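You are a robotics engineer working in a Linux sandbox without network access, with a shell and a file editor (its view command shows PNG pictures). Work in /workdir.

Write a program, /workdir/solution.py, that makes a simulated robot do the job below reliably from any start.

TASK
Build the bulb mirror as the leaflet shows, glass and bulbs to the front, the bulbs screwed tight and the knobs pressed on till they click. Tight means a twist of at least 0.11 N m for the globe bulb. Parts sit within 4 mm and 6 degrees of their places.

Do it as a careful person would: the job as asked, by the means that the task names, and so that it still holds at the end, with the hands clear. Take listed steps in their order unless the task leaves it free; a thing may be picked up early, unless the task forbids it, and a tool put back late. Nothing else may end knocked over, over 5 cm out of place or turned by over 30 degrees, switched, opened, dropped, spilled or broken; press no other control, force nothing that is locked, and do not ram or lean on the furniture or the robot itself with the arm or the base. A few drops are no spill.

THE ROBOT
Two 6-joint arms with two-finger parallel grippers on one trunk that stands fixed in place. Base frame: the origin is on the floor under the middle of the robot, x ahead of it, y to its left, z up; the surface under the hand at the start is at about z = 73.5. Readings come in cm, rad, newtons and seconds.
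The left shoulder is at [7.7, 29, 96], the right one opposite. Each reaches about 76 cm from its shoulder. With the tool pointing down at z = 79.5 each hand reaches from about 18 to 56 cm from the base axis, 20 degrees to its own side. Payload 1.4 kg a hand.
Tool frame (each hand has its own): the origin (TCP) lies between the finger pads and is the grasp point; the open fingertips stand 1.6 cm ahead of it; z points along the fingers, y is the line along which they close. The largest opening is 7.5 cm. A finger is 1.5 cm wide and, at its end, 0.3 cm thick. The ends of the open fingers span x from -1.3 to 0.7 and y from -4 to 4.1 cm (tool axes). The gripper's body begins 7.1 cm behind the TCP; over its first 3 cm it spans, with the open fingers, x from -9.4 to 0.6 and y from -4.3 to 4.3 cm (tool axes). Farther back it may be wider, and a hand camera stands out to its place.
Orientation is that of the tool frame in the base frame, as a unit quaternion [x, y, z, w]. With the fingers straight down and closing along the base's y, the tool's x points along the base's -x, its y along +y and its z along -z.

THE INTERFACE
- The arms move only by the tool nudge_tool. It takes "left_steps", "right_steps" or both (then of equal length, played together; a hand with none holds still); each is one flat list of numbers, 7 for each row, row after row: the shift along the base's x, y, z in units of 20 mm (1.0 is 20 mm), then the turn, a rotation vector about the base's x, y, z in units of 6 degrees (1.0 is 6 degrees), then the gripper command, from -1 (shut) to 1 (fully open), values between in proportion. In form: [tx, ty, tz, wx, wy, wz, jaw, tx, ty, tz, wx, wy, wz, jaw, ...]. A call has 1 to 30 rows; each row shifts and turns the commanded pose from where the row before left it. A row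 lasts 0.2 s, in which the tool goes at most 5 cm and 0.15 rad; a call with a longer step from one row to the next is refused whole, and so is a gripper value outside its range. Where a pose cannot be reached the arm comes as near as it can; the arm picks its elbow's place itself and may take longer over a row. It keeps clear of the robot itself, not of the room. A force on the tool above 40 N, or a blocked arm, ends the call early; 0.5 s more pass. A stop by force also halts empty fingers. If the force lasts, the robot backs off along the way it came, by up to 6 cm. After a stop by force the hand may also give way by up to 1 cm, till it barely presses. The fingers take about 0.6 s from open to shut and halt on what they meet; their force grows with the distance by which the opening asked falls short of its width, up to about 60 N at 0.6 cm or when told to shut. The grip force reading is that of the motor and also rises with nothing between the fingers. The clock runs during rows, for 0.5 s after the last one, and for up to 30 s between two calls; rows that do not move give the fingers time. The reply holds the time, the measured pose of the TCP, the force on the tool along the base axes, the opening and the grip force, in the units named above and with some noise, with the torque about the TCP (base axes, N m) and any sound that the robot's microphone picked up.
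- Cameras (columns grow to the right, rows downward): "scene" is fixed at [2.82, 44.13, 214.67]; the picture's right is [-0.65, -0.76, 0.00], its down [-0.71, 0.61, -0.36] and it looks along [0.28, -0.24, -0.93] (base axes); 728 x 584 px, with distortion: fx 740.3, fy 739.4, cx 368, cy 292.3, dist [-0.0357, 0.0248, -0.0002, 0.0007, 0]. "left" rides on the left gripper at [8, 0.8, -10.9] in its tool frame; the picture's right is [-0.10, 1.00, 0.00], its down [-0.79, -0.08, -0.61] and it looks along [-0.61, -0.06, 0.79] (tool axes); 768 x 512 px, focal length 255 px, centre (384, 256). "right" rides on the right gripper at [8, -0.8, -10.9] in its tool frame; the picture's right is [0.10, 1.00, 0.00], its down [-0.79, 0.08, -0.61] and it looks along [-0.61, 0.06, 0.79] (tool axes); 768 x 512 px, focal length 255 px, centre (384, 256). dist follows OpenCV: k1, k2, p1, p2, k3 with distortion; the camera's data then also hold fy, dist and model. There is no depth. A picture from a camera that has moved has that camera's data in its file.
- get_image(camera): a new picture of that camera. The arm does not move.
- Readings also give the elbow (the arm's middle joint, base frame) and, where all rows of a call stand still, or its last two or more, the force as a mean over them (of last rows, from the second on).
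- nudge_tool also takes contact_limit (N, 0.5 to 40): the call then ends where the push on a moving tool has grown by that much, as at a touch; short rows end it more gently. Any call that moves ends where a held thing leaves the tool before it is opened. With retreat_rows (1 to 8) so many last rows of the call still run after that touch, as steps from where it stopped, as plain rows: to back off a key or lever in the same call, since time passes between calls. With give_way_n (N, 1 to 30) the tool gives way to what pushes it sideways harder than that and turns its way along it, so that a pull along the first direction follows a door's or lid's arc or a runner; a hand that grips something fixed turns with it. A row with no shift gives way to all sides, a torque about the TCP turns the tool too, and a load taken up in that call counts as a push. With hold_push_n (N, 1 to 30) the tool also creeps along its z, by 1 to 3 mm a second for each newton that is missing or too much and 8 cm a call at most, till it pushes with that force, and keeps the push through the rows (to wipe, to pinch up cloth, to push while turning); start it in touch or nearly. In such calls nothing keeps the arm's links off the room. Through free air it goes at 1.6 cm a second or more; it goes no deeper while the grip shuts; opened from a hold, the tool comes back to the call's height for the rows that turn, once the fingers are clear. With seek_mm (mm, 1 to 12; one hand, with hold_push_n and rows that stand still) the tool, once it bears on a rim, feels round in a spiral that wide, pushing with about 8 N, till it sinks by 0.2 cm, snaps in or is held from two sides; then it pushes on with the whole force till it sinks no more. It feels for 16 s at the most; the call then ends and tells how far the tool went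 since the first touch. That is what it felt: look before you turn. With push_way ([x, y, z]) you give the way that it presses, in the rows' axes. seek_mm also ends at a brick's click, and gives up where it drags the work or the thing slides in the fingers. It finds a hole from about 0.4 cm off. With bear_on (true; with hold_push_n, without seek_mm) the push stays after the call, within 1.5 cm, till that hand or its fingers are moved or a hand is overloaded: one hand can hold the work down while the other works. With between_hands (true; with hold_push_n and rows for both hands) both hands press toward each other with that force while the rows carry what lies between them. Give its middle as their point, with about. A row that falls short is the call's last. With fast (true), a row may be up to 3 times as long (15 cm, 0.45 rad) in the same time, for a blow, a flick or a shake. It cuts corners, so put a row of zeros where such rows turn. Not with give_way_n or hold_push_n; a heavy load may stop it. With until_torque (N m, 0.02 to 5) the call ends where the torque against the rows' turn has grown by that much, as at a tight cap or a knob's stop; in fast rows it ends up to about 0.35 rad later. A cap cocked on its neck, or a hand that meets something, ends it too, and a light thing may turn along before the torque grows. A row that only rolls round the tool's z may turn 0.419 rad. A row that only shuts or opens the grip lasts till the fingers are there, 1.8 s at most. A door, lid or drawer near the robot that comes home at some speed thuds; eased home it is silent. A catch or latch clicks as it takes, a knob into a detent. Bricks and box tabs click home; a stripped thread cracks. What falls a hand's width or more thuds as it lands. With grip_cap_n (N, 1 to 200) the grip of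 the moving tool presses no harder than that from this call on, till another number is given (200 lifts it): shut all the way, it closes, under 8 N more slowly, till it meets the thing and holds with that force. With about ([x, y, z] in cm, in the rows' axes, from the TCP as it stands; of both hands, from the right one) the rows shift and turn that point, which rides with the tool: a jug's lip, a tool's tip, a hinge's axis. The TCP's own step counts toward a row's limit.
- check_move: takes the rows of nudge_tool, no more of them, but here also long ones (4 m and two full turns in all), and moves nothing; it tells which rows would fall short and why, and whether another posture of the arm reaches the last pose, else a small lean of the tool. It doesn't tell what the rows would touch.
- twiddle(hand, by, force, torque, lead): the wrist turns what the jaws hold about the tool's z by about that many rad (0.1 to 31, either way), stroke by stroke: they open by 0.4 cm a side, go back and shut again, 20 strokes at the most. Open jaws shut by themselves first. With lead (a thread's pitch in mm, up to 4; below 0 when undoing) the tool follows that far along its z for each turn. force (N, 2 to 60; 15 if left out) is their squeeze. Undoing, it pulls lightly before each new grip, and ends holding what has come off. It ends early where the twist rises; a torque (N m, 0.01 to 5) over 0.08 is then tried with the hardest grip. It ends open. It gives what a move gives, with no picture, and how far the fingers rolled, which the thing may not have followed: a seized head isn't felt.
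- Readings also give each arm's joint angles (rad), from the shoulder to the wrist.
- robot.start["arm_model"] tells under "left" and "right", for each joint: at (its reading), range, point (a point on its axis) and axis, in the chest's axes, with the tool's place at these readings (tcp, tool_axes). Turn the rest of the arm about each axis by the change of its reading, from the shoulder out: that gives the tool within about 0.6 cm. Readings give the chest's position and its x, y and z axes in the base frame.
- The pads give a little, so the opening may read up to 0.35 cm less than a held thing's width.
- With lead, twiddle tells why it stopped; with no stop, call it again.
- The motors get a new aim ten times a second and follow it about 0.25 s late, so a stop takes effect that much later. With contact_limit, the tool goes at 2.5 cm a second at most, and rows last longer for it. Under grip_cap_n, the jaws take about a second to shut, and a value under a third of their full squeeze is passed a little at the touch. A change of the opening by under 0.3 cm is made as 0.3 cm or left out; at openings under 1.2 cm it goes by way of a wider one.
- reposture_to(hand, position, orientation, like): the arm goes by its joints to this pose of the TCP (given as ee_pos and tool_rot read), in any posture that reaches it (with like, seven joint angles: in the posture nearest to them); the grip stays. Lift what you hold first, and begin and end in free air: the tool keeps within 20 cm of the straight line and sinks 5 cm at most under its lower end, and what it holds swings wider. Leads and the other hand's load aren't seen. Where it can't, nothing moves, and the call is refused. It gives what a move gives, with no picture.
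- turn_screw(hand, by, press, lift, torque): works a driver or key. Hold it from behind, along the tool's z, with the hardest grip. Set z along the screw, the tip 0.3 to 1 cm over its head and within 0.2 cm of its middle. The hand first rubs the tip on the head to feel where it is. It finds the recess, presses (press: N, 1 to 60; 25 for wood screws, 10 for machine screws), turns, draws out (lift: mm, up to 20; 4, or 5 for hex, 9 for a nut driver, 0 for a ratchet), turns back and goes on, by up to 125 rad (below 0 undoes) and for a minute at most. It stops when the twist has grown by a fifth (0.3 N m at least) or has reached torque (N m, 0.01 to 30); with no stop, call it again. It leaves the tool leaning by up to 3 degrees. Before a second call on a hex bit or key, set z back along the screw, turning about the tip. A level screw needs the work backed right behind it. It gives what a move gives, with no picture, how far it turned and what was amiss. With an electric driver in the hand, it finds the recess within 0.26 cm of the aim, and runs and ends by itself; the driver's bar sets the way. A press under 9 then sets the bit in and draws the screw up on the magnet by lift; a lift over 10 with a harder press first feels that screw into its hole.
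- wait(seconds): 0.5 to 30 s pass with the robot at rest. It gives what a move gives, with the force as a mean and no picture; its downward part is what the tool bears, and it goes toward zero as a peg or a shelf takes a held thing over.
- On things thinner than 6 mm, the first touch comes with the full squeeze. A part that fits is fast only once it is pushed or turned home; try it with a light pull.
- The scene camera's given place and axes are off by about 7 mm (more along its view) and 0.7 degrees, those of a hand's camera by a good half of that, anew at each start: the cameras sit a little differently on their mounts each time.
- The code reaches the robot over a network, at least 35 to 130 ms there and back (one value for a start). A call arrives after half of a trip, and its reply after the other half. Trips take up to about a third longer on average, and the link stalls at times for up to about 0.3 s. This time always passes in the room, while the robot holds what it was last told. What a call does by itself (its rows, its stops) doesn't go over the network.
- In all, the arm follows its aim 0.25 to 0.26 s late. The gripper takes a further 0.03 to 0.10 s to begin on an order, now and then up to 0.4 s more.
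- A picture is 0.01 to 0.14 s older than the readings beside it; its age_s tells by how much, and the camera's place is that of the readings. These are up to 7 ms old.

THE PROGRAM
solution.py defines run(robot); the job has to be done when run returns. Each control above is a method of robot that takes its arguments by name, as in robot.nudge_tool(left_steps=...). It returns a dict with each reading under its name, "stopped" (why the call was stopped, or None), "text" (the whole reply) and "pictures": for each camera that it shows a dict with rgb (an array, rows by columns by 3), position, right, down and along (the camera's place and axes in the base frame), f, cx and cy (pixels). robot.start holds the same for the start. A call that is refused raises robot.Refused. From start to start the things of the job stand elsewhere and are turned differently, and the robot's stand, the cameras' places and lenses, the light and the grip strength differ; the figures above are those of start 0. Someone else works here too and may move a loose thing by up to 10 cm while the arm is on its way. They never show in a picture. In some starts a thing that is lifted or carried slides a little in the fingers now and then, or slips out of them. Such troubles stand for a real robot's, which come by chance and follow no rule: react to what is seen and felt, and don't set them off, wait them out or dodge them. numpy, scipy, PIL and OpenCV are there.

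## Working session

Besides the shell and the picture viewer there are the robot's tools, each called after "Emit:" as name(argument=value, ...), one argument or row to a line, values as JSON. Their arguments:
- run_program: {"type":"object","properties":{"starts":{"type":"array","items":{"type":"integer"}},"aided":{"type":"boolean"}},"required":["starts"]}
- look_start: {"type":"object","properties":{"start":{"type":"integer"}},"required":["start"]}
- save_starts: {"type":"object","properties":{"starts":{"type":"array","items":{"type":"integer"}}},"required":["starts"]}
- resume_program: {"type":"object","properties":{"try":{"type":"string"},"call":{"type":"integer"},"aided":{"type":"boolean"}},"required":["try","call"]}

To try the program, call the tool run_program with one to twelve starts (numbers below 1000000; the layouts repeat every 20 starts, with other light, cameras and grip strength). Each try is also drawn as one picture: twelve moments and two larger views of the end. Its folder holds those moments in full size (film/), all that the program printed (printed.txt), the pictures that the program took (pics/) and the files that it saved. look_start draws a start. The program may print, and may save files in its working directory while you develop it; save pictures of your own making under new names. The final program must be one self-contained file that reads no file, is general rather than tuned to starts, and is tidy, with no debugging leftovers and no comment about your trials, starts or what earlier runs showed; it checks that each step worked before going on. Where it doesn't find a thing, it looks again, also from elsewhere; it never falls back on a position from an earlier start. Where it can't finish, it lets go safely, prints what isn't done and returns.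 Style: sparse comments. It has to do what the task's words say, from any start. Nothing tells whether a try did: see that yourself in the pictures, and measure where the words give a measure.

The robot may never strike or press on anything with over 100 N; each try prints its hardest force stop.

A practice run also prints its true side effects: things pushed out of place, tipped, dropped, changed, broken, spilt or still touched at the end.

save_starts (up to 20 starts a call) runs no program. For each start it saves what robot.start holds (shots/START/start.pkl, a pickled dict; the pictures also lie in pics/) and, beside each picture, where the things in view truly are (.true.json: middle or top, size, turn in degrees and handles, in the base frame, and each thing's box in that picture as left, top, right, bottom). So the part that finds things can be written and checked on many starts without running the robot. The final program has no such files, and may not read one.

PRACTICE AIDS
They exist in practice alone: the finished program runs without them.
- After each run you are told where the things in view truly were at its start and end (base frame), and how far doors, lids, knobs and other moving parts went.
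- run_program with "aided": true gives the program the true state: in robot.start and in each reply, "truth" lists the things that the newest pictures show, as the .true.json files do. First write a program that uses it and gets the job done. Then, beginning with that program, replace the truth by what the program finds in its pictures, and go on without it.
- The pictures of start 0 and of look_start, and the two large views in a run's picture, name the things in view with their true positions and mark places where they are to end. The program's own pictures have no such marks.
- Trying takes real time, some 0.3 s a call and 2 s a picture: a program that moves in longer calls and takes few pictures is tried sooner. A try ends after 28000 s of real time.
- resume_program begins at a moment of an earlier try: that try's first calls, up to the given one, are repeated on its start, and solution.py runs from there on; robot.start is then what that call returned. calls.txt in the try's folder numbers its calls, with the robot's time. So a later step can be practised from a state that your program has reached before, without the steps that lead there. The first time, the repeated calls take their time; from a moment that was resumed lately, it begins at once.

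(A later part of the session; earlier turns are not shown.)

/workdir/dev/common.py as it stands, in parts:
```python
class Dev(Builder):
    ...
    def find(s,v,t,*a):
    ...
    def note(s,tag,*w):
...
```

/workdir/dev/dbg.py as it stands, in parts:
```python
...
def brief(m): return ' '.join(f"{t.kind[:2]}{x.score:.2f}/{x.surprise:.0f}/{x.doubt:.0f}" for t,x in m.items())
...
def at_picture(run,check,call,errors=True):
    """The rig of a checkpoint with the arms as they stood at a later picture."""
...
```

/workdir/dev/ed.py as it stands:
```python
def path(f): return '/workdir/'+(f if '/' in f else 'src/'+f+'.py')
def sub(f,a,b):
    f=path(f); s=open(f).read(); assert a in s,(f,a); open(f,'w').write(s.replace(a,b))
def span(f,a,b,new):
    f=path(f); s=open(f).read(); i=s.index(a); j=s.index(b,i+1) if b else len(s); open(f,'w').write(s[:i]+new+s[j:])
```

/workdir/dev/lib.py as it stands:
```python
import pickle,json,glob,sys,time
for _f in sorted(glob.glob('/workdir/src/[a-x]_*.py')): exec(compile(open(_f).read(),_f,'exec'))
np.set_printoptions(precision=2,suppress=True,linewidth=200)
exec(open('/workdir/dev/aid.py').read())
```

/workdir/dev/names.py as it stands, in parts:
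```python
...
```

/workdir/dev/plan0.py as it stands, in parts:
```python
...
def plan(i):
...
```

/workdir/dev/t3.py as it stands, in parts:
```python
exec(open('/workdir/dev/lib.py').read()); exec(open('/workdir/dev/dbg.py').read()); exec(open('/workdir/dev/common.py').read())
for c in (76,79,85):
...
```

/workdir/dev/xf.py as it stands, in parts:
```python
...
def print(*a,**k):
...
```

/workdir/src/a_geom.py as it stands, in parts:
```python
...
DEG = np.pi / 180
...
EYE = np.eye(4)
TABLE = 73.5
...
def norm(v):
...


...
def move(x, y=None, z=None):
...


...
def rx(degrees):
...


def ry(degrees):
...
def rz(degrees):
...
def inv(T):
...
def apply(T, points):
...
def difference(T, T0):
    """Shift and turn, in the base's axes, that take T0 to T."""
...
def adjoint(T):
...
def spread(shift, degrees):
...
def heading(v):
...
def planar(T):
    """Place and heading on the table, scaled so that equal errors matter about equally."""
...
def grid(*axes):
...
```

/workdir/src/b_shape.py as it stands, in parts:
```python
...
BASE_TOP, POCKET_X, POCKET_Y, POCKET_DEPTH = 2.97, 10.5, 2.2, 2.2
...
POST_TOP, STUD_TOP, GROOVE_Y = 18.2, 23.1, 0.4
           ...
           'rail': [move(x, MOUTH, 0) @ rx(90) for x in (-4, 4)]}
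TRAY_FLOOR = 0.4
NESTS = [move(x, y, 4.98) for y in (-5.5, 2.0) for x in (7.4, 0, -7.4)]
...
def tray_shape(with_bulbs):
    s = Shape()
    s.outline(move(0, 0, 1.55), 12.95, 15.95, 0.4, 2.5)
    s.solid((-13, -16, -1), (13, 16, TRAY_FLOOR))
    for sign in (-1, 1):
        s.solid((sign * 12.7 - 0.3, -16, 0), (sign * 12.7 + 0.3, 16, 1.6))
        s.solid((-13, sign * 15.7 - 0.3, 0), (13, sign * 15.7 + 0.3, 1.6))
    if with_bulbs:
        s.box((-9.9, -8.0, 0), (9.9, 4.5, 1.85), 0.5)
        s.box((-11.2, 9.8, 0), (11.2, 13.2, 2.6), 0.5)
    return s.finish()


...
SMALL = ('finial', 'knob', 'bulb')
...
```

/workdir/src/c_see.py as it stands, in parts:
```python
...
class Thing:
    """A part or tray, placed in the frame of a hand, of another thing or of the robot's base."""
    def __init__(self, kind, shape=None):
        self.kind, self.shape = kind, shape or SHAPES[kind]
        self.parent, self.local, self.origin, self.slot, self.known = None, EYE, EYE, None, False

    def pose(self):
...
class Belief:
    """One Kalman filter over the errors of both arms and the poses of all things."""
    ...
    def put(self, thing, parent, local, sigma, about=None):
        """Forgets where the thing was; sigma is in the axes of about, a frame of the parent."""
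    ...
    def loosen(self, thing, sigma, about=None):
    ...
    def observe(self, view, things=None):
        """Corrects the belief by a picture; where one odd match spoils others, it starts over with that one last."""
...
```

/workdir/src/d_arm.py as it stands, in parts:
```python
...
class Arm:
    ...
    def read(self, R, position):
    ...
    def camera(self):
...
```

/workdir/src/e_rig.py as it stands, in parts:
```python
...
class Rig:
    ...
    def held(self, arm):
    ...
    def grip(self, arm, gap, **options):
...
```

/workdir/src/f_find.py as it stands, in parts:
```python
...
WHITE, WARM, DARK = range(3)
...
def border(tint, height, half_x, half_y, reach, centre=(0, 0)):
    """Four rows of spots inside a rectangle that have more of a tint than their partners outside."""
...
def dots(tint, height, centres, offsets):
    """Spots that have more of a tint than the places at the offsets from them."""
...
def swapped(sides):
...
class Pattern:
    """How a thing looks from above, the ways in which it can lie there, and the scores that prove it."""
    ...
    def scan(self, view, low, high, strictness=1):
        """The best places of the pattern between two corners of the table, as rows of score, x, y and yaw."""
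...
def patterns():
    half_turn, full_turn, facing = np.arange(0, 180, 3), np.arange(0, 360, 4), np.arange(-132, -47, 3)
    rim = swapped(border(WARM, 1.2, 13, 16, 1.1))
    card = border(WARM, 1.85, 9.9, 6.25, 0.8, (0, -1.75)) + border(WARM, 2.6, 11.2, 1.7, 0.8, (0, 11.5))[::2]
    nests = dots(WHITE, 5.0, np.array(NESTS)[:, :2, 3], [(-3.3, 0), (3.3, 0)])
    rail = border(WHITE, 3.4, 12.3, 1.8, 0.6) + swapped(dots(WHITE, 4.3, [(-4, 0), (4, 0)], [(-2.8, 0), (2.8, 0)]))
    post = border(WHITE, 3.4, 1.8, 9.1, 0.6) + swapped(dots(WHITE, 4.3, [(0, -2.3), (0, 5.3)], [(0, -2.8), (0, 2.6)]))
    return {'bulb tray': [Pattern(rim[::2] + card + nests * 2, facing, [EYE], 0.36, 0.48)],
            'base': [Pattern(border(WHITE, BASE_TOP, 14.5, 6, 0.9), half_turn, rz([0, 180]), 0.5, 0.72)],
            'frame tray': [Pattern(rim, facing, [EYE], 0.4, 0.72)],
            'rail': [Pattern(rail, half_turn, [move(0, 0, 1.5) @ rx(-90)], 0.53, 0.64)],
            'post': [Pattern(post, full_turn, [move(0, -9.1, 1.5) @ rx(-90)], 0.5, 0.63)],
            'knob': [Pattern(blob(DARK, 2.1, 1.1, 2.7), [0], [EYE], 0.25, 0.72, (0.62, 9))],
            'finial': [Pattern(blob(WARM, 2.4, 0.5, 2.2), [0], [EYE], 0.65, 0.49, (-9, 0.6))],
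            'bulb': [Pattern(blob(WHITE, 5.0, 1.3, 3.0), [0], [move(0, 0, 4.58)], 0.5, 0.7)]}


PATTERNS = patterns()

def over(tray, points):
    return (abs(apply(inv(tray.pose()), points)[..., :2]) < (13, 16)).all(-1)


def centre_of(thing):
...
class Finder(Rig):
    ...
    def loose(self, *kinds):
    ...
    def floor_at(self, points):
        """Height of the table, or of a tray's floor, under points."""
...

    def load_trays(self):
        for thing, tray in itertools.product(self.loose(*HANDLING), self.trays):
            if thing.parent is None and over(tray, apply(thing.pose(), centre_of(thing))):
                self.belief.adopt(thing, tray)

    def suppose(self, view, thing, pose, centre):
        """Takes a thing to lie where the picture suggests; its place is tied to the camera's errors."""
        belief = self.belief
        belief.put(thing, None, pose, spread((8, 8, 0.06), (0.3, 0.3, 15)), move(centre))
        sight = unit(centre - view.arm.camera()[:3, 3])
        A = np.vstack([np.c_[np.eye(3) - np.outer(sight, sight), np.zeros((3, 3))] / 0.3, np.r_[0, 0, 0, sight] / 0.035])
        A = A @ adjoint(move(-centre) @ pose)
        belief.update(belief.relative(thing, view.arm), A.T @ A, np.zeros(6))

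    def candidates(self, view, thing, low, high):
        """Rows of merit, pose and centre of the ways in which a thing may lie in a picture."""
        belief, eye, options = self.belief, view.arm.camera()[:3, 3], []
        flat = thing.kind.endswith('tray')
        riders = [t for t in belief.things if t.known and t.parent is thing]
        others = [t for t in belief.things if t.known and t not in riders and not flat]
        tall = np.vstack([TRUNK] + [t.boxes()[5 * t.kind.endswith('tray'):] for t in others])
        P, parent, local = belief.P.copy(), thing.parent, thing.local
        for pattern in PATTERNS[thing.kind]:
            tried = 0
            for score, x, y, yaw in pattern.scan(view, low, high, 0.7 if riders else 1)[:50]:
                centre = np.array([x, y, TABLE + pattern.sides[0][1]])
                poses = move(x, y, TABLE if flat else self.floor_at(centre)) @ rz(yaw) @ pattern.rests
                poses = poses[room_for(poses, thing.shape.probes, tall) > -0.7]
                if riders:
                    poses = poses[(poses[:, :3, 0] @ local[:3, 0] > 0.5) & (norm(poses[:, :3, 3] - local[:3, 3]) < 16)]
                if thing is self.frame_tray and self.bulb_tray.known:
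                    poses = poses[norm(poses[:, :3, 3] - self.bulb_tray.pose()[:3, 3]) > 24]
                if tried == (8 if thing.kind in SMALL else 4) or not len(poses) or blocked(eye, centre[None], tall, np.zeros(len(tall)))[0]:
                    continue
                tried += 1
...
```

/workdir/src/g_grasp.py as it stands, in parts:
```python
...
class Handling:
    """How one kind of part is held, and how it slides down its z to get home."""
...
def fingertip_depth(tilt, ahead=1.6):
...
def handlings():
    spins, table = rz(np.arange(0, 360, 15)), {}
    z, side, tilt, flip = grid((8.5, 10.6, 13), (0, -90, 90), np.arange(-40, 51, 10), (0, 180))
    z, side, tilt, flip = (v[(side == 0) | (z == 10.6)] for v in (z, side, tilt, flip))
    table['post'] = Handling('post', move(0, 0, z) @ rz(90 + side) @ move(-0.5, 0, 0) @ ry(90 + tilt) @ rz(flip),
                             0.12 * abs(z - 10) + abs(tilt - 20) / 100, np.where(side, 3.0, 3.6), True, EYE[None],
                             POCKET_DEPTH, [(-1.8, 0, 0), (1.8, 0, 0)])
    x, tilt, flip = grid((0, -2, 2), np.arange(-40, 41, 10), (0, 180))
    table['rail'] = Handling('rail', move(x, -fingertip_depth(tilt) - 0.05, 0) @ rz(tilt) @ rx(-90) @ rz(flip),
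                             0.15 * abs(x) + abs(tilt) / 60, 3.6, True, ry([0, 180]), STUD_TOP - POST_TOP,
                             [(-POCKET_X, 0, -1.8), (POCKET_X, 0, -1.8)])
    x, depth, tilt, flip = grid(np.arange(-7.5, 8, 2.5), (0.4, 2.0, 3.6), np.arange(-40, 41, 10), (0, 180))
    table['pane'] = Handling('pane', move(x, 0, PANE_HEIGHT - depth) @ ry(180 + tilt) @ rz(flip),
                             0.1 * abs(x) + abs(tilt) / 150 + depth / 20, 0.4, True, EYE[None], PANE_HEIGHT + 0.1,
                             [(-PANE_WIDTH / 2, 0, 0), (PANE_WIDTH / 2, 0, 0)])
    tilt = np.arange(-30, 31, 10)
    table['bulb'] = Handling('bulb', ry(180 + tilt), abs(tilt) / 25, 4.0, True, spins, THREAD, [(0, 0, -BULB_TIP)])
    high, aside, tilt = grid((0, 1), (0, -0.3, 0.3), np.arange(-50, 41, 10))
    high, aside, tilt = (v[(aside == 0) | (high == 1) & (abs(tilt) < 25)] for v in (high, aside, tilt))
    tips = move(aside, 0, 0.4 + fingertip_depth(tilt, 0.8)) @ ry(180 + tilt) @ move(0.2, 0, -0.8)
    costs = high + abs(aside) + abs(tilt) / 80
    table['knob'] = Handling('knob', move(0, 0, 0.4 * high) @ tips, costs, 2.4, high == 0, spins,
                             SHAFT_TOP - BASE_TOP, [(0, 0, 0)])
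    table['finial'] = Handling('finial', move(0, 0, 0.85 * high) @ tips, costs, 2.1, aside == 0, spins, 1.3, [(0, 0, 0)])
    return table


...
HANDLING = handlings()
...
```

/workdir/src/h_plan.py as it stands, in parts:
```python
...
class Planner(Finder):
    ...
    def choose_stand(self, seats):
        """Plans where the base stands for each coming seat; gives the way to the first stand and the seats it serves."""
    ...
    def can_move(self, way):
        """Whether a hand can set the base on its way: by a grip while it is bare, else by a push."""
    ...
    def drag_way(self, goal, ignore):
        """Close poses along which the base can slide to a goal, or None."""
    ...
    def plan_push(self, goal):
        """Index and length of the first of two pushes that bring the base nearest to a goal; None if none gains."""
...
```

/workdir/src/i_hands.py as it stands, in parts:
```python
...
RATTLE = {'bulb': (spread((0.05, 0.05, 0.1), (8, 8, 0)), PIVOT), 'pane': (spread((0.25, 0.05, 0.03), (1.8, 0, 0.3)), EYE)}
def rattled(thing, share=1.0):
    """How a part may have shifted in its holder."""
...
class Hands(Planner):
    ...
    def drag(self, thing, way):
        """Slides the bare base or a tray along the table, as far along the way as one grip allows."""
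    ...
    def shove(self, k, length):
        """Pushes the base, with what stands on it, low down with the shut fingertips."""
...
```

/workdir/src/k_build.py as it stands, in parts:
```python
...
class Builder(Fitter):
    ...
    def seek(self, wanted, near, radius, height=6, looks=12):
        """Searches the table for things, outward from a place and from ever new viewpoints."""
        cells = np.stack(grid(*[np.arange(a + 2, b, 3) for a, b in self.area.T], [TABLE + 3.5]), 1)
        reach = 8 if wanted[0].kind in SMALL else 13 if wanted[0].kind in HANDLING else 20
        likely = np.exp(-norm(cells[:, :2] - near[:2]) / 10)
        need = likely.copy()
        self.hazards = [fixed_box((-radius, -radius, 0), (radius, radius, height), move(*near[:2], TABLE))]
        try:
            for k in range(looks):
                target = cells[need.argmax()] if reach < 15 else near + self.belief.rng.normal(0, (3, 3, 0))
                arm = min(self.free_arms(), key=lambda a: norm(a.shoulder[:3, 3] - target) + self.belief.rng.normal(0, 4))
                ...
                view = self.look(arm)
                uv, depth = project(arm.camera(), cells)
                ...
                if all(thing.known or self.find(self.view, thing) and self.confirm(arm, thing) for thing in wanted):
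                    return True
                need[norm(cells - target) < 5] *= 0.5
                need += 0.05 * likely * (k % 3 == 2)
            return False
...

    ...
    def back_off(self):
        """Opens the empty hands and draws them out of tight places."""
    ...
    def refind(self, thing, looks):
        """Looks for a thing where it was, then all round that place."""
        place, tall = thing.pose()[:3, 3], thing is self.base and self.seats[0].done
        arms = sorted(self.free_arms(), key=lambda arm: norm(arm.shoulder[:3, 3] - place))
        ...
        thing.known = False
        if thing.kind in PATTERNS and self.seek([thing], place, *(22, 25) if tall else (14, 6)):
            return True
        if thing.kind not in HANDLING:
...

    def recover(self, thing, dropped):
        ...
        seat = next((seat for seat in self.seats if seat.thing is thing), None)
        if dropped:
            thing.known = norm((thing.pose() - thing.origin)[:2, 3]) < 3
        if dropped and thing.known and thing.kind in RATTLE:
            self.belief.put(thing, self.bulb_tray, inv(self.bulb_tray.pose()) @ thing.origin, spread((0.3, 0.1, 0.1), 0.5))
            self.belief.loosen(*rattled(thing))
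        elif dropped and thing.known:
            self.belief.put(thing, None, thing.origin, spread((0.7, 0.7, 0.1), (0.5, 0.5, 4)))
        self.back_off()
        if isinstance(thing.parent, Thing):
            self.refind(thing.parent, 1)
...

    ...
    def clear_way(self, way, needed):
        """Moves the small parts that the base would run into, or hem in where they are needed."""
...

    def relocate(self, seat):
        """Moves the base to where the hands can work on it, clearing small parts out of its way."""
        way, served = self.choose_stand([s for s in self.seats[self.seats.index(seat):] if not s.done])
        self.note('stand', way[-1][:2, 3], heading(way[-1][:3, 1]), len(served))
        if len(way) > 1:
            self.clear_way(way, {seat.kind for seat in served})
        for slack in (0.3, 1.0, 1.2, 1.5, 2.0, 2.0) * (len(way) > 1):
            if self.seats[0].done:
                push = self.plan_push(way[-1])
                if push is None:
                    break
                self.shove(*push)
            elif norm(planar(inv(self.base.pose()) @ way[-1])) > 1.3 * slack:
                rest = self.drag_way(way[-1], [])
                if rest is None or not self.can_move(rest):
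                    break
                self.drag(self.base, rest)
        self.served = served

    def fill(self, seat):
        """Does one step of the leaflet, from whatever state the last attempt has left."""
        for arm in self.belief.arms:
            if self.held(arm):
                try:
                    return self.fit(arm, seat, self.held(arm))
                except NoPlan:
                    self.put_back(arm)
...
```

View /workdir/v/a.png

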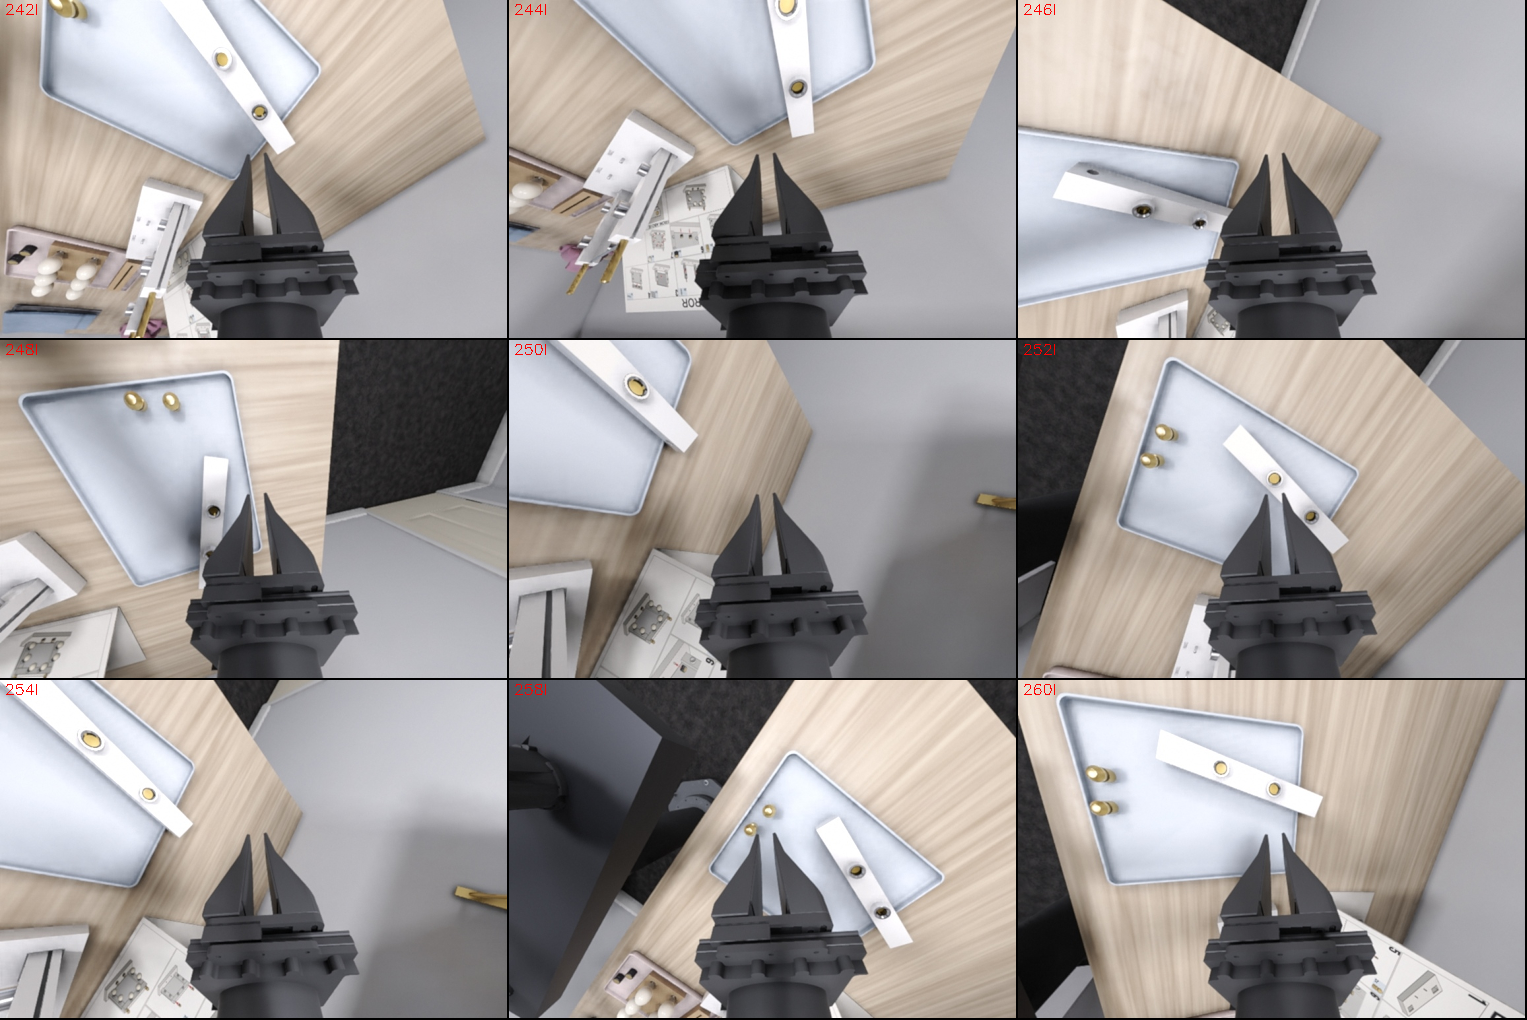

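```bash
cd /workdir; cat > dev/t.py <<'EOF'
exec(open('/workdir/dev/ed.py').read())
sub('f_find','''    post = border(WHITE, 3.4, 1.8, 9.1, 0.6) + swapped(dots(WHITE, 4.3, [(0, -2.3), (0, 5.3)], [(0, -2.8), (0, 2.6)]))
''','''    post = border(WHITE, 3.4, 9.1, 1.8, 0.6) + swapped(dots(WHITE, 4.3, [(-2.3, 0), (5.3, 0)], [(-2.8, 0), (2.6, 0)]))
    lying, ends = ry(90) @ move(0, 0, -9.1), rz([0, 180])
''')
sub('f_find','''            'rail': [Pattern(rail, half_turn, [move(0, 0, 1.5) @ rx(-90)], 0.53, 0.64)],
            'post': [Pattern(post, full_turn, [move(0, -9.1, 1.5) @ rx(-90)], 0.5, 0.63)],
''','''            'rail': [Pattern(rail, half_turn, [move(0, 0, 1.5) @ rx(-90)], 0.53, 0.64),
                     Pattern(border(WHITE, 4.0, 12.3, 1.5, 0.6), half_turn, ends @ move(0, 0, 1.8), 0.5, 0.66)],
            'post': [Pattern(post, full_turn, [move(0, 0, 1.5) @ rx(-90) @ lying], 0.5, 0.63),
                     Pattern(border(WHITE, 4.2, 9.1, 1.6, 0.7), half_turn,
                             [T @ move(0, 0, z) @ rx(roll) @ lying for T in ends for z, roll in ((1.8, 0), (1.8, 180), (2.8, 90))],
                             0.5, 0.66)],
''')
sub('f_find','''def over(tray, points):
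    return (abs(apply(inv(tray.pose()), points)[..., :2]) < (13, 16)).all(-1)
''','''def over(tray, points, inset=0.0):
    return (abs(apply(inv(tray.pose()), points)[..., :2]) + inset < (13, 16)).all(-1)
''')
sub('f_find','''    def load_trays(self):''','''    def bed(self, thing, x, y, yaw):
        """The plane on which a thing rests; a long one that has fallen may bridge a tray's rim."""
        T = move(x, y, TABLE) @ rz(yaw)
        if thing.kind.endswith('tray'):
            return T
        if not thing.fallen or thing.kind in SMALL:
            return move(x, y, self.floor_at(T[:3, 3])) @ rz(yaw)
        u = np.linspace(0.1, 12.3 if thing.kind == 'rail' else 9.1, 40)
        points = apply(T, np.r_[-u, u][:, None] * X)
        rims = sum(over(tray, points) & ~over(tray, points, 0.6) for tray in self.trays)
        behind, ahead = np.split(self.floor_at(points) + (RIM_TOP - TRAY_FLOOR) * rims, 2)
        slope = (ahead - behind[:, None]) / (u + u[:, None])
        height = ahead - slope * u
        return move(x, y, height.max()) @ rz(yaw) @ ry(-np.arctan(slope.flat[height.argmax()]) / DEG)

    def load_trays(self):''')
sub('f_find','''        belief = self.belief
        belief.put(thing, None, pose, spread((8, 8, 0.06), (0.3, 0.3, 15)), move(centre))
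''','''        belief, rough = self.belief, 1 + 3 * thing.fallen
        belief.put(thing, None, pose, spread((8, 8, 0.06 * rough), (0.3 * rough, 0.3 * rough, 15)), move(centre))
''')
sub('f_find','''        A = A @ adjoint(move(-centre) @ pose)
''','''        A = A @ adjoint(move(-centre) @ pose) / np.sqrt(rough)
''')
sub('f_find','''        flat = thing.kind.endswith('tray')
        riders = [t for t in belief.things if t.known and t.parent is thing]
        others = [t for t in belief.things if t.known and t not in riders and not flat]
''','''        riders = [t for t in belief.things if t.known and t.parent is thing]
        others = [t for t in belief.things if t.known and t not in riders and not thing.kind.endswith('tray')]
''')
sub('f_find','''        for pattern in PATTERNS[thing.kind]:
''','''        for pattern in PATTERNS[thing.kind][:None if thing.fallen else 1]:
''')
sub('f_find',"0.7 if riders else 1)","0.7 if riders or thing.fallen else 1)")
sub('f_find',"poses = move(x, y, TABLE if flat else self.floor_at(centre)) @ rz(yaw) @ pattern.rests","poses = self.bed(thing, x, y, yaw) @ pattern.rests")
sub('c_see',"self.parent, self.local, self.origin, self.slot, self.known = None, EYE, EYE, None, False","self.parent, self.local, self.origin, self.slot = None, EYE, EYE, None\n        self.known = self.fallen = False")
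sub('b_shape',"TRAY_FLOOR = 0.4","TRAY_FLOOR, RIM_TOP = 0.4, 1.6")
sub('b_shape',"16, 1.6))","16, RIM_TOP))")
sub('b_shape',"0.3, 1.6))","0.3, RIM_TOP))")
sub('k_build','''            thing.known = norm((thing.pose() - thing.origin)[:2, 3]) < 3
''','''            thing.known, thing.fallen = norm((thing.pose() - thing.origin)[:2, 3]) < 3, True
''')
sub('k_build','''        if thing.kind in PATTERNS and self.seek([thing], place, *(22, 25) if tall else (14, 6)):
''','''        if thing.kind in PATTERNS and self.seek([thing], place, *(22, 25) if tall else (14, 6 + 2 * thing.fallen)):
''')
sub('k_build',"place, tall = thing.pose()[:3, 3], thing is self.base and self.seats[0].done","place, tall = apply(thing.pose(), centre_of(thing)), thing is self.base and self.seats[0].done")
# more grasps
sub('g_grasp',"(0, -90, 90), np.arange(-40, 51, 10)","(0, -90, 90, 180), np.arange(-40, 51, 10)")
sub('g_grasp',"np.where(side, 3.0, 3.6)","np.where(side % 180, 3.0, 3.6)")
span('g_grasp',"    x, tilt, flip = grid((0, -2, 2), np.arange(-40, 41, 10), (0, 180))\n    table['rail']","    x, depth, tilt, flip",'''    x, edge, tilt, flip = grid((0, -2, 2), (0, -90), np.arange(-40, 41, 10), (0, 180))
    x, edge, tilt, flip = (v[(edge == 0) | (x == 0)] for v in (x, edge, tilt, flip))
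    table['rail'] = Handling('rail', rx(edge) @ move(x, -fingertip_depth(tilt) - 0.05, 0) @ rz(tilt) @ rx(-90) @ rz(flip),
                             0.15 * abs(x) + abs(tilt) / 60, np.where(edge, 3.0, 3.6), True, ry([0, 180]),
                             STUD_TOP - POST_TOP, [(-POCKET_X, 0, -1.8), (POCKET_X, 0, -1.8)])
''')
# base drags
span('k_build','    def relocate(','    def fill(','''    def relocate(self, seat):
        """Moves the base to where the hands can work on it; a bare base that falls short gets a new plan."""
        for _ in range(3):
            way, served = self.choose_stand([s for s in self.seats[self.seats.index(seat):] if not s.done])
            self.note('stand', way[-1][:2, 3], heading(way[-1][:3, 1]), len(served))
            if len(way) > 1:
                self.clear_way(way, {seat.kind for seat in served})
                self.slide_base(way[-1])
            self.served = served
            if self.seats[0].done or norm(planar(inv(self.base.pose()) @ way[-1])) < 2:
                return

    def slide_base(self, goal):
        for slack in (0.4, 1.3, 1.5, 2.0, 2.6, 2.6):
            if self.seats[0].done:
                push = self.plan_push(goal)
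                if push is None:
                    return
                self.shove(*push)
            elif norm(planar(inv(self.base.pose()) @ goal)) > slack:
                rest = self.drag_way(goal, [])
                if rest is None or not self.can_move(rest):
                    return
                self.drag(self.base, rest)

''')
EOF
python3 dev/t.py; python3 dev/names.py; cat > dev/t.py <<'EOF'
exec(open('/workdir/dev/lib.py').read()); exec(open('/workdir/dev/dbg.py').read()); exec(open('/workdir/dev/common.py').read())
print(PATTERNS['post'][0].rests.round(2)); print({k:len(h.grasps) for k,h in HANDLING.items()}); print(HANDLING['rail'].grasps[HANDLING['rail'].widths<3.1][8].round(2))
Thing.fallen=False
for call in (242,244,246,248,250,252,254,258,260,262,264):
    s,view=at_picture('028_start72',238,call)
    rail=[t for t in s.belief.things if t.kind=='rail'][0]; s.belief.put(rail,None,rail.pose(),np.zeros(6)); rail.known=False; rail.fallen=True
    s.belief.observe(view); t0=time.time()
    middle=view.arm.camera()[:2,3]
    opts=s.candidates(view,rail,np.maximum(s.area[0],middle-45),np.minimum(s.area[1],middle+45))
    ok=s.find(view,rail)
    print(call,[round(o[0],2) for o in opts],ok,ok and (rail.pose()[:3,3],rail.pose()[:3,0],rail.pose()[:3,1],brief(view.matches)),round(time.time()-t0,1))
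EOF
python3 dev/t.py
```

```text
[[[ 0.   0.   1.  -9.1]
  [-1.   0.   0.  -0. ]
  [-0.  -1.   0.   1.5]
  [ 0.   0.   0.   1. ]]]
{'post': 93, 'rail': 64, 'pane': 312, 'bulb': 7, 'knob': 30, 'finial': 30}
[[-1.   -0.    0.    0.  ]
 [-0.    1.    0.   -0.  ]
 [-0.    0.   -1.    1.65]
 [ 0.    0.    0.    1.  ]]
  found rail [46.66 45.14 76.36] 166.0 
242 [np.float64(1.18)] True (array([46.66, 45.14, 76.36]), array([-0.97,  0.25, -0.05]), array([ 0.05,  0.01, -1.  ]), 'ra0.74/1/0') 1.5
  found rail [46.66 45.04 76.2 ] 166.0 
244 [np.float64(1.13)] True (array([46.66, 45.04, 76.2 ]), array([-0.97,  0.24, -0.05]), array([ 0.06,  0.01, -1.  ]), 'ra0.79/0/0') 1.5
246 [] False False 1.2
248 [] False False 1.2
250 [] False False 0.7
  found rail [46.69 45.1  76.22] 166.0 
252 [np.float64(1.12)] True (array([46.69, 45.1 , 76.22]), array([-0.97,  0.24, -0.05]), array([ 0.05,  0.  , -1.  ]), 'ra0.69/0/0') 1.4
254 [] False False 1.3
  found rail [46.54 45.14 76.28] 166.0 
258 [np.float64(1.18), np.float64(1.18)] True (array([46.54, 45.14, 76.28]), array([-0.97,  0.24, -0.05]), array([ 0.05,  0.  , -1.  ]), 'ra0.70/0/0') 1.7
260 [] False False 1.5
262 [] False False 1.2
264 [] False False 0.9
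```

```bash
cd /workdir; cat dev/mk.sh; cat dev/xf.py; cat dev/common.py; cat > dev/t.py <<'EOF'
exec(open('/workdir/dev/lib.py').read()); exec(open('/workdir/dev/dbg.py').read()); exec(open('/workdir/dev/common.py').read())
Thing.fallen=False
s,view=at_picture('028_start72',238,260)
rail=[t for t in s.belief.things if t.kind=='rail'][0]; s.belief.put(rail,None,rail.pose(),np.zeros(6)); rail.known=False; rail.fallen=True
print(brief(s.belief.observe(view)))
middle=view.arm.camera()[:2,3]
for p in PATTERNS['rail']: print(p.scan(view,np.maximum(s.area[0],middle-45),np.minimum(s.area[1],middle+45),0.5)[:4])
m0=Belief.match
def m(b,v,t,*a):
    r=m0(b,v,t,*a); print('  ',t.pose()[:3,3],t.pose()[:3,0],r and (round(r.score,2),round(r.surprise,1),r.size)); return r
Belief.match=m
print(s.find(view,rail))
Belief.match=m0
import glob
for run in ('028_start72','028_start63'):
  c=int(sorted(glob.glob(f'/workdir/runs/{run}/c0*.pkl'))[0][-8:-4])
  for f in sorted(glob.glob(f'/workdir/runs/{run}/p00*.jpg')):
    call=int(f[-8:-4])
    if not 14<call<=c: continue
    s,view=at_picture(run,c,call); s.belief.observe(view)
    posts=s.loose('post'); old=[t.pose() for t in posts]
    for t in posts: t.known=False
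    out=[]
    for t in posts:
        if s.find(view,t): out.append(min(norm(difference(t.pose(),o)*(1,1,1,10,10,10)) for o in old).round(2))
    print(run,call,out)
EOF
python3 dev/t.py 2>&1 | grep -v found
```

```text
#!/bin/bash
cd /workdir; cat src/[a-x]_*.py dev/aid.py dev/dbg.py dev/common.py dev/$1.py > solution.py; python -c "import ast;ast.parse(open('solution.py').read())"
LIMIT=9000
import builtins
_log=open('log.txt','w',buffering=1)
def print(*a,**k):
    builtins.print(*a,file=_log)
    t=' '.join(map(str,a))
    if t.startswith(('TROUBLE','Stopped','Not done','The mirror','Traceback','WATCHDOG','TIME')): builtins.print(t[:170] if t[:2]!='Tr' else t,flush=True)
_run=run; Builder=Dev
def run(robot):
    s=Spy(robot)
    try: _run(s)
    except Exception:
        import traceback; print('Traceback',traceback.format_exc()[-700:])
    print('TIME',round(time.time()-s.t0),round(time.process_time()))

class Dev(Builder):
    def look(s,arm,things=None):
        v=super().look(arm,things); snap(s,v)
        print('  look',s.robot.calls,arm.name[0],brief(v.matches))
        return v
    def find(s,v,t,*a):
        ok=super().find(v,t,*a)
        if ok: print('  found',t.kind,t.pose()[:3,3],heading(t.pose()[:3,0]).round(),'again' if a else '')
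        return ok
    def note(s,tag,*w):
        if tag in('lined up','fetched','done','surveyed'): return checkpoint(s,tag)
        if tag=='overview': return snap(s,w[0])
        if tag=='trouble':
            s.troubles=getattr(s,'troubles',0)+1
            if s.troubles>getattr(s,'most',9): raise Hopeless('dev: too many troubles')
            import traceback; return print('TROUBLE',s.robot.calls,repr(w[0]),' < '.join(f.name for f in traceback.extract_tb(w[0].__traceback__)[:0:-1]))
        if len(w)<3 or not isinstance(w[1],Thing): return print(tag.upper() if tag in('seat','stand') else tag,*w)
        arm,thing,goal=w[:3]
        if tag=='grasp': d=log6(inv(goal)@arm.pose()); return print(tag,thing.kind,s.robot.calls,d[:3],d[3:]/DEG)
        d=log6(inv(goal)@thing.pose()); key=HANDLING[thing.kind].keys[0]; R=goal[:3,:3]
        sd=np.sqrt(np.diag(R.T@s.belief.doubt(thing,s.base,apply(thing.pose(),key))@R))
        print(tag,s.robot.calls,'d',d[:3],(d[3:]/DEG).round(1),'sd',(sd*10).round(1),'F',arm.force@R,'gap',arm.gap,*['%.1f'%v for v in w[3:]])
def guarded(f):
    def run(robot):
        try: f(robot)
        except Exception:
            import traceback; print(traceback.format_exc()[-900:])
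    return run
fr0.73/1/1 fi0.57/0/1 fi0.53/1/1
[[  0.61  46.94  45.13 168.  ]
 [  0.6   38.54  47.23 168.  ]
 [  0.47  55.64  43.33 171.  ]
 [  0.34  24.44  35.23  99.  ]]
[[  0.59  46.94  45.13 165.  ]
 [  0.54  38.54  47.23 162.  ]
 [  0.44  55.34  43.33 171.  ]
 [  0.41  43.04  39.13 174.  ]]
   [46.86 45.15 76.09] [-0.98  0.21 -0.06] (np.float64(0.63), np.float64(2.0), np.float64(361.2981846679441))
   [38.54 47.23 75.4 ] [-0.98  0.21  0.  ] (np.float64(0.32), np.float64(2.4), np.float64(401.3599463385325))
   [55.5  43.36 76.58] [-0.98  0.16 -0.1 ] (np.float64(0.43), np.float64(3.0), np.float64(330.6647188257191))
   [46.84 45.16 76.38] [-0.96  0.26 -0.06] (np.float64(0.39), np.float64(1.9), np.float64(298.2495559505547))
   [46.84 45.16 76.38] [ 0.96 -0.26  0.06] (np.float64(0.39), np.float64(1.9), np.float64(294.9914630887154))
   [38.54 47.23 75.7 ] [-0.95  0.31  0.  ] (np.float64(0.22), np.float64(2.0), np.float64(335.5963037582498))
   [38.54 47.23 75.7 ] [ 0.95 -0.31  0.  ] (np.float64(0.23), np.float64(2.7), np.float64(331.0872021041349))
   [55.17 43.36 76.85] [-0.98  0.16 -0.09] (np.float64(0.16), np.float64(2.0), np.float64(272.2562253954213))
   [55.17 43.36 76.85] [ 0.98 -0.16  0.09] (np.float64(0.26), np.float64(2.5), np.float64(270.02757770044155))
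   [43.04 39.13 75.7 ] [-0.99  0.1   0.  ] (np.float64(0.12), np.float64(4.0), np.float64(275.1229037805484))
   [43.04 39.13 75.7 ] [ 0.99 -0.1   0.  ] (np.float64(0.3), np.float64(5.8), np.float64(273.47486122559883))
False
028_start72 16 [np.float64(0.06)]
028_start72 18 []
028_start72 20 [np.float64(0.03), np.float64(0.02)]
028_start72 22 []
028_start72 24 [np.float64(0.03), np.float64(0.02)]
028_start72 26 []
028_start72 28 [np.float64(0.03)]
028_start72 30 []
028_start72 32 []
028_start72 34 [np.float64(0.02)]
028_start72 36 []
028_start72 38 []
028_start72 40 []
028_start72 42 []
028_start72 44 []
028_start63 16 [np.float64(0.05)]
028_start63 18 []
028_start63 20 [np.float64(0.04)]
028_start63 22 []
028_start63 24 []
028_start63 26 []
028_start63 28 []
028_start63 30 []
028_start63 32 [np.float64(0.03), np.float64(0.03)]
028_start63 34 []
028_start63 36 []
028_start63 38 []
028_start63 40 [np.float64(0.04), np.float64(0.03)]
028_start63 42 []
028_start63 44 [np.float64(0.04), np.float64(0.09)]
028_start63 46 []
028_start63 48 []
028_start63 50 []
028_start63 52 []
028_start63 54 []
028_start63 56 []
```

```bash
cd /workdir; cat > dev/t.py <<'EOF'
exec(open('/workdir/dev/ed.py').read())
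span('k_build','''        if dropped:
''','''        self.back_off()
        if isinstance(thing.parent, Thing):''','''        if dropped:
            thing.known = thing.kind in RATTLE and norm((thing.pose() - thing.origin)[:2, 3]) < 3
        if dropped and thing.known:
            self.belief.put(thing, self.bulb_tray, inv(self.bulb_tray.pose()) @ thing.origin, spread((0.3, 0.1, 0.1), 0.5))
            self.belief.loosen(*rattled(thing))
''')
sub('k_build','''            return True
        thing.known = False
''','''            return True
        thing.known, thing.fallen = False, thing.kind in HANDLING
''')
EOF
python3 dev/t.py; python3 dev/names.py; grep -n "def refind" -A36 src/k_build.py
cat > dev/xd.py <<'EOF'
class Dev(Dev):
    def follow(s,arm,way,speed=3.2,**k):
        if not hasattr(s,'victim'):
            h=int(s.robot.start['pictures']['left']['rgb'].astype(np.int64).sum()); s.victim=[0,1,3][h//3%3] if h%3==0 else None; s.share=0.15+0.3*(h//9%10)/9
        t=s.held(arm)
        if t and s.victim is not None and t.kind in('post','rail') and sum(x.done for x in s.seats)==s.victim and len(way)>25 and speed>3:
            s.victim=None; super().follow(arm,way[:int(len(way)*s.share)],speed,**k); print('TROUBLE deliberate drop of',t.kind,s.robot.calls,t.pose()[:3,3])
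            s.grip(arm,7); s.grip(arm,0)
        return super().follow(arm,way,speed,**k)
EOF
cat dev/xf.py >> dev/xd.py; sh dev/mk.sh xd; timeout 200 python3 dev/plan0.py 1 6 | cut -c1-250
```

```text
106:    def refind(self, thing, looks):
107-        """Looks for a thing where it was, then all round that place."""
108-        place, tall = apply(thing.pose(), centre_of(thing)), thing is self.base and self.seats[0].done
109-        arms = sorted(self.free_arms(), key=lambda arm: norm(arm.shoulder[:3, 3] - place))
110-        near = (16, 28) if thing.kind in HANDLING else (26, 36)
111-        if thing.known and any(self.look_over(arms[k % len(arms)], thing, near) for k in range(looks)):
112-            return True
113-        thing.known, thing.fallen = False, thing.kind in HANDLING
114-        if thing.kind in PATTERNS and self.seek([thing], place, *(22, 25) if tall else (14, 6 + 2 * thing.fallen)):
115-            return True
116-        if thing.kind not in HANDLING:
117-            thing.known, self.hazards = True, [fixed_box((-22, -22, 0), (22, 22, 25), move(*place[:2], TABLE))]
118-            raise Hopeless(f'the {thing.kind} cannot be found')
119-        return False
120-
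121-    def recover(self, thing, dropped):
122-        """Finds a thing again that was moved or has fallen."""
123-        seat = next((seat for seat in self.seats if seat.thing is thing), None)
124-        if dropped:
125-            thing.known = thing.kind in RATTLE and norm((thing.pose() - thing.origin)[:2, 3]) < 3
126-        if dropped and thing.known:
127-            self.belief.put(thing, self.bulb_tray, inv(self.bulb_tray.pose()) @ thing.origin, spread((0.3, 0.1, 0.1), 0.5))
128-            self.belief.loosen(*rattled(thing))
129-        self.back_off()
130-        if isinstance(thing.parent, Thing):
131-            self.refind(thing.parent, 1)
132-        found = self.refind(thing, 1 + bool(seat) + (thing.kind not in PATTERNS))
133-        if seat and not (found and thing.parent is self.base and self.in_seat(self.view, seat)):
134-            seat.done, seat.thing = False, None
135-            if found and thing.parent:
136-                self.belief.put(thing, None, thing.pose(), spread(0.1, 1))
137-        if not found:
138-            raise Failed(f'the {thing.kind} cannot be found')
139-
140-    def move_tray(self, tray, goal):
141-        """Slides a tray straight along its length, with all that lies on it."""
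142-        self.homes.setdefault(tray, tray.pose())
1 13s OK (35,12|114) STAND(44,11|20)x3 relay dl36/36 poL poL hand paL STAND(44,11|20)x5 raL fiL fiL knL knR STAND(48,9|0)x6 pl8(47,12|8) pl5(48,9|3) buR90 buR105 buR120 buL105 buR150 buR150
6 8s OK (53,-3|-79) STAND(39,-6|-50)x3 dr21/21 trayl13/13 poL poL trayr19/19 paR trayr18/18 STAND(51,-4|-10)x11 pr12(45,-0|-48) pr21(52,-6|-4) raL trayl13/13 fiR fiL knR knR buR120 buR105 buR150 buR90 buR150 buR135
```

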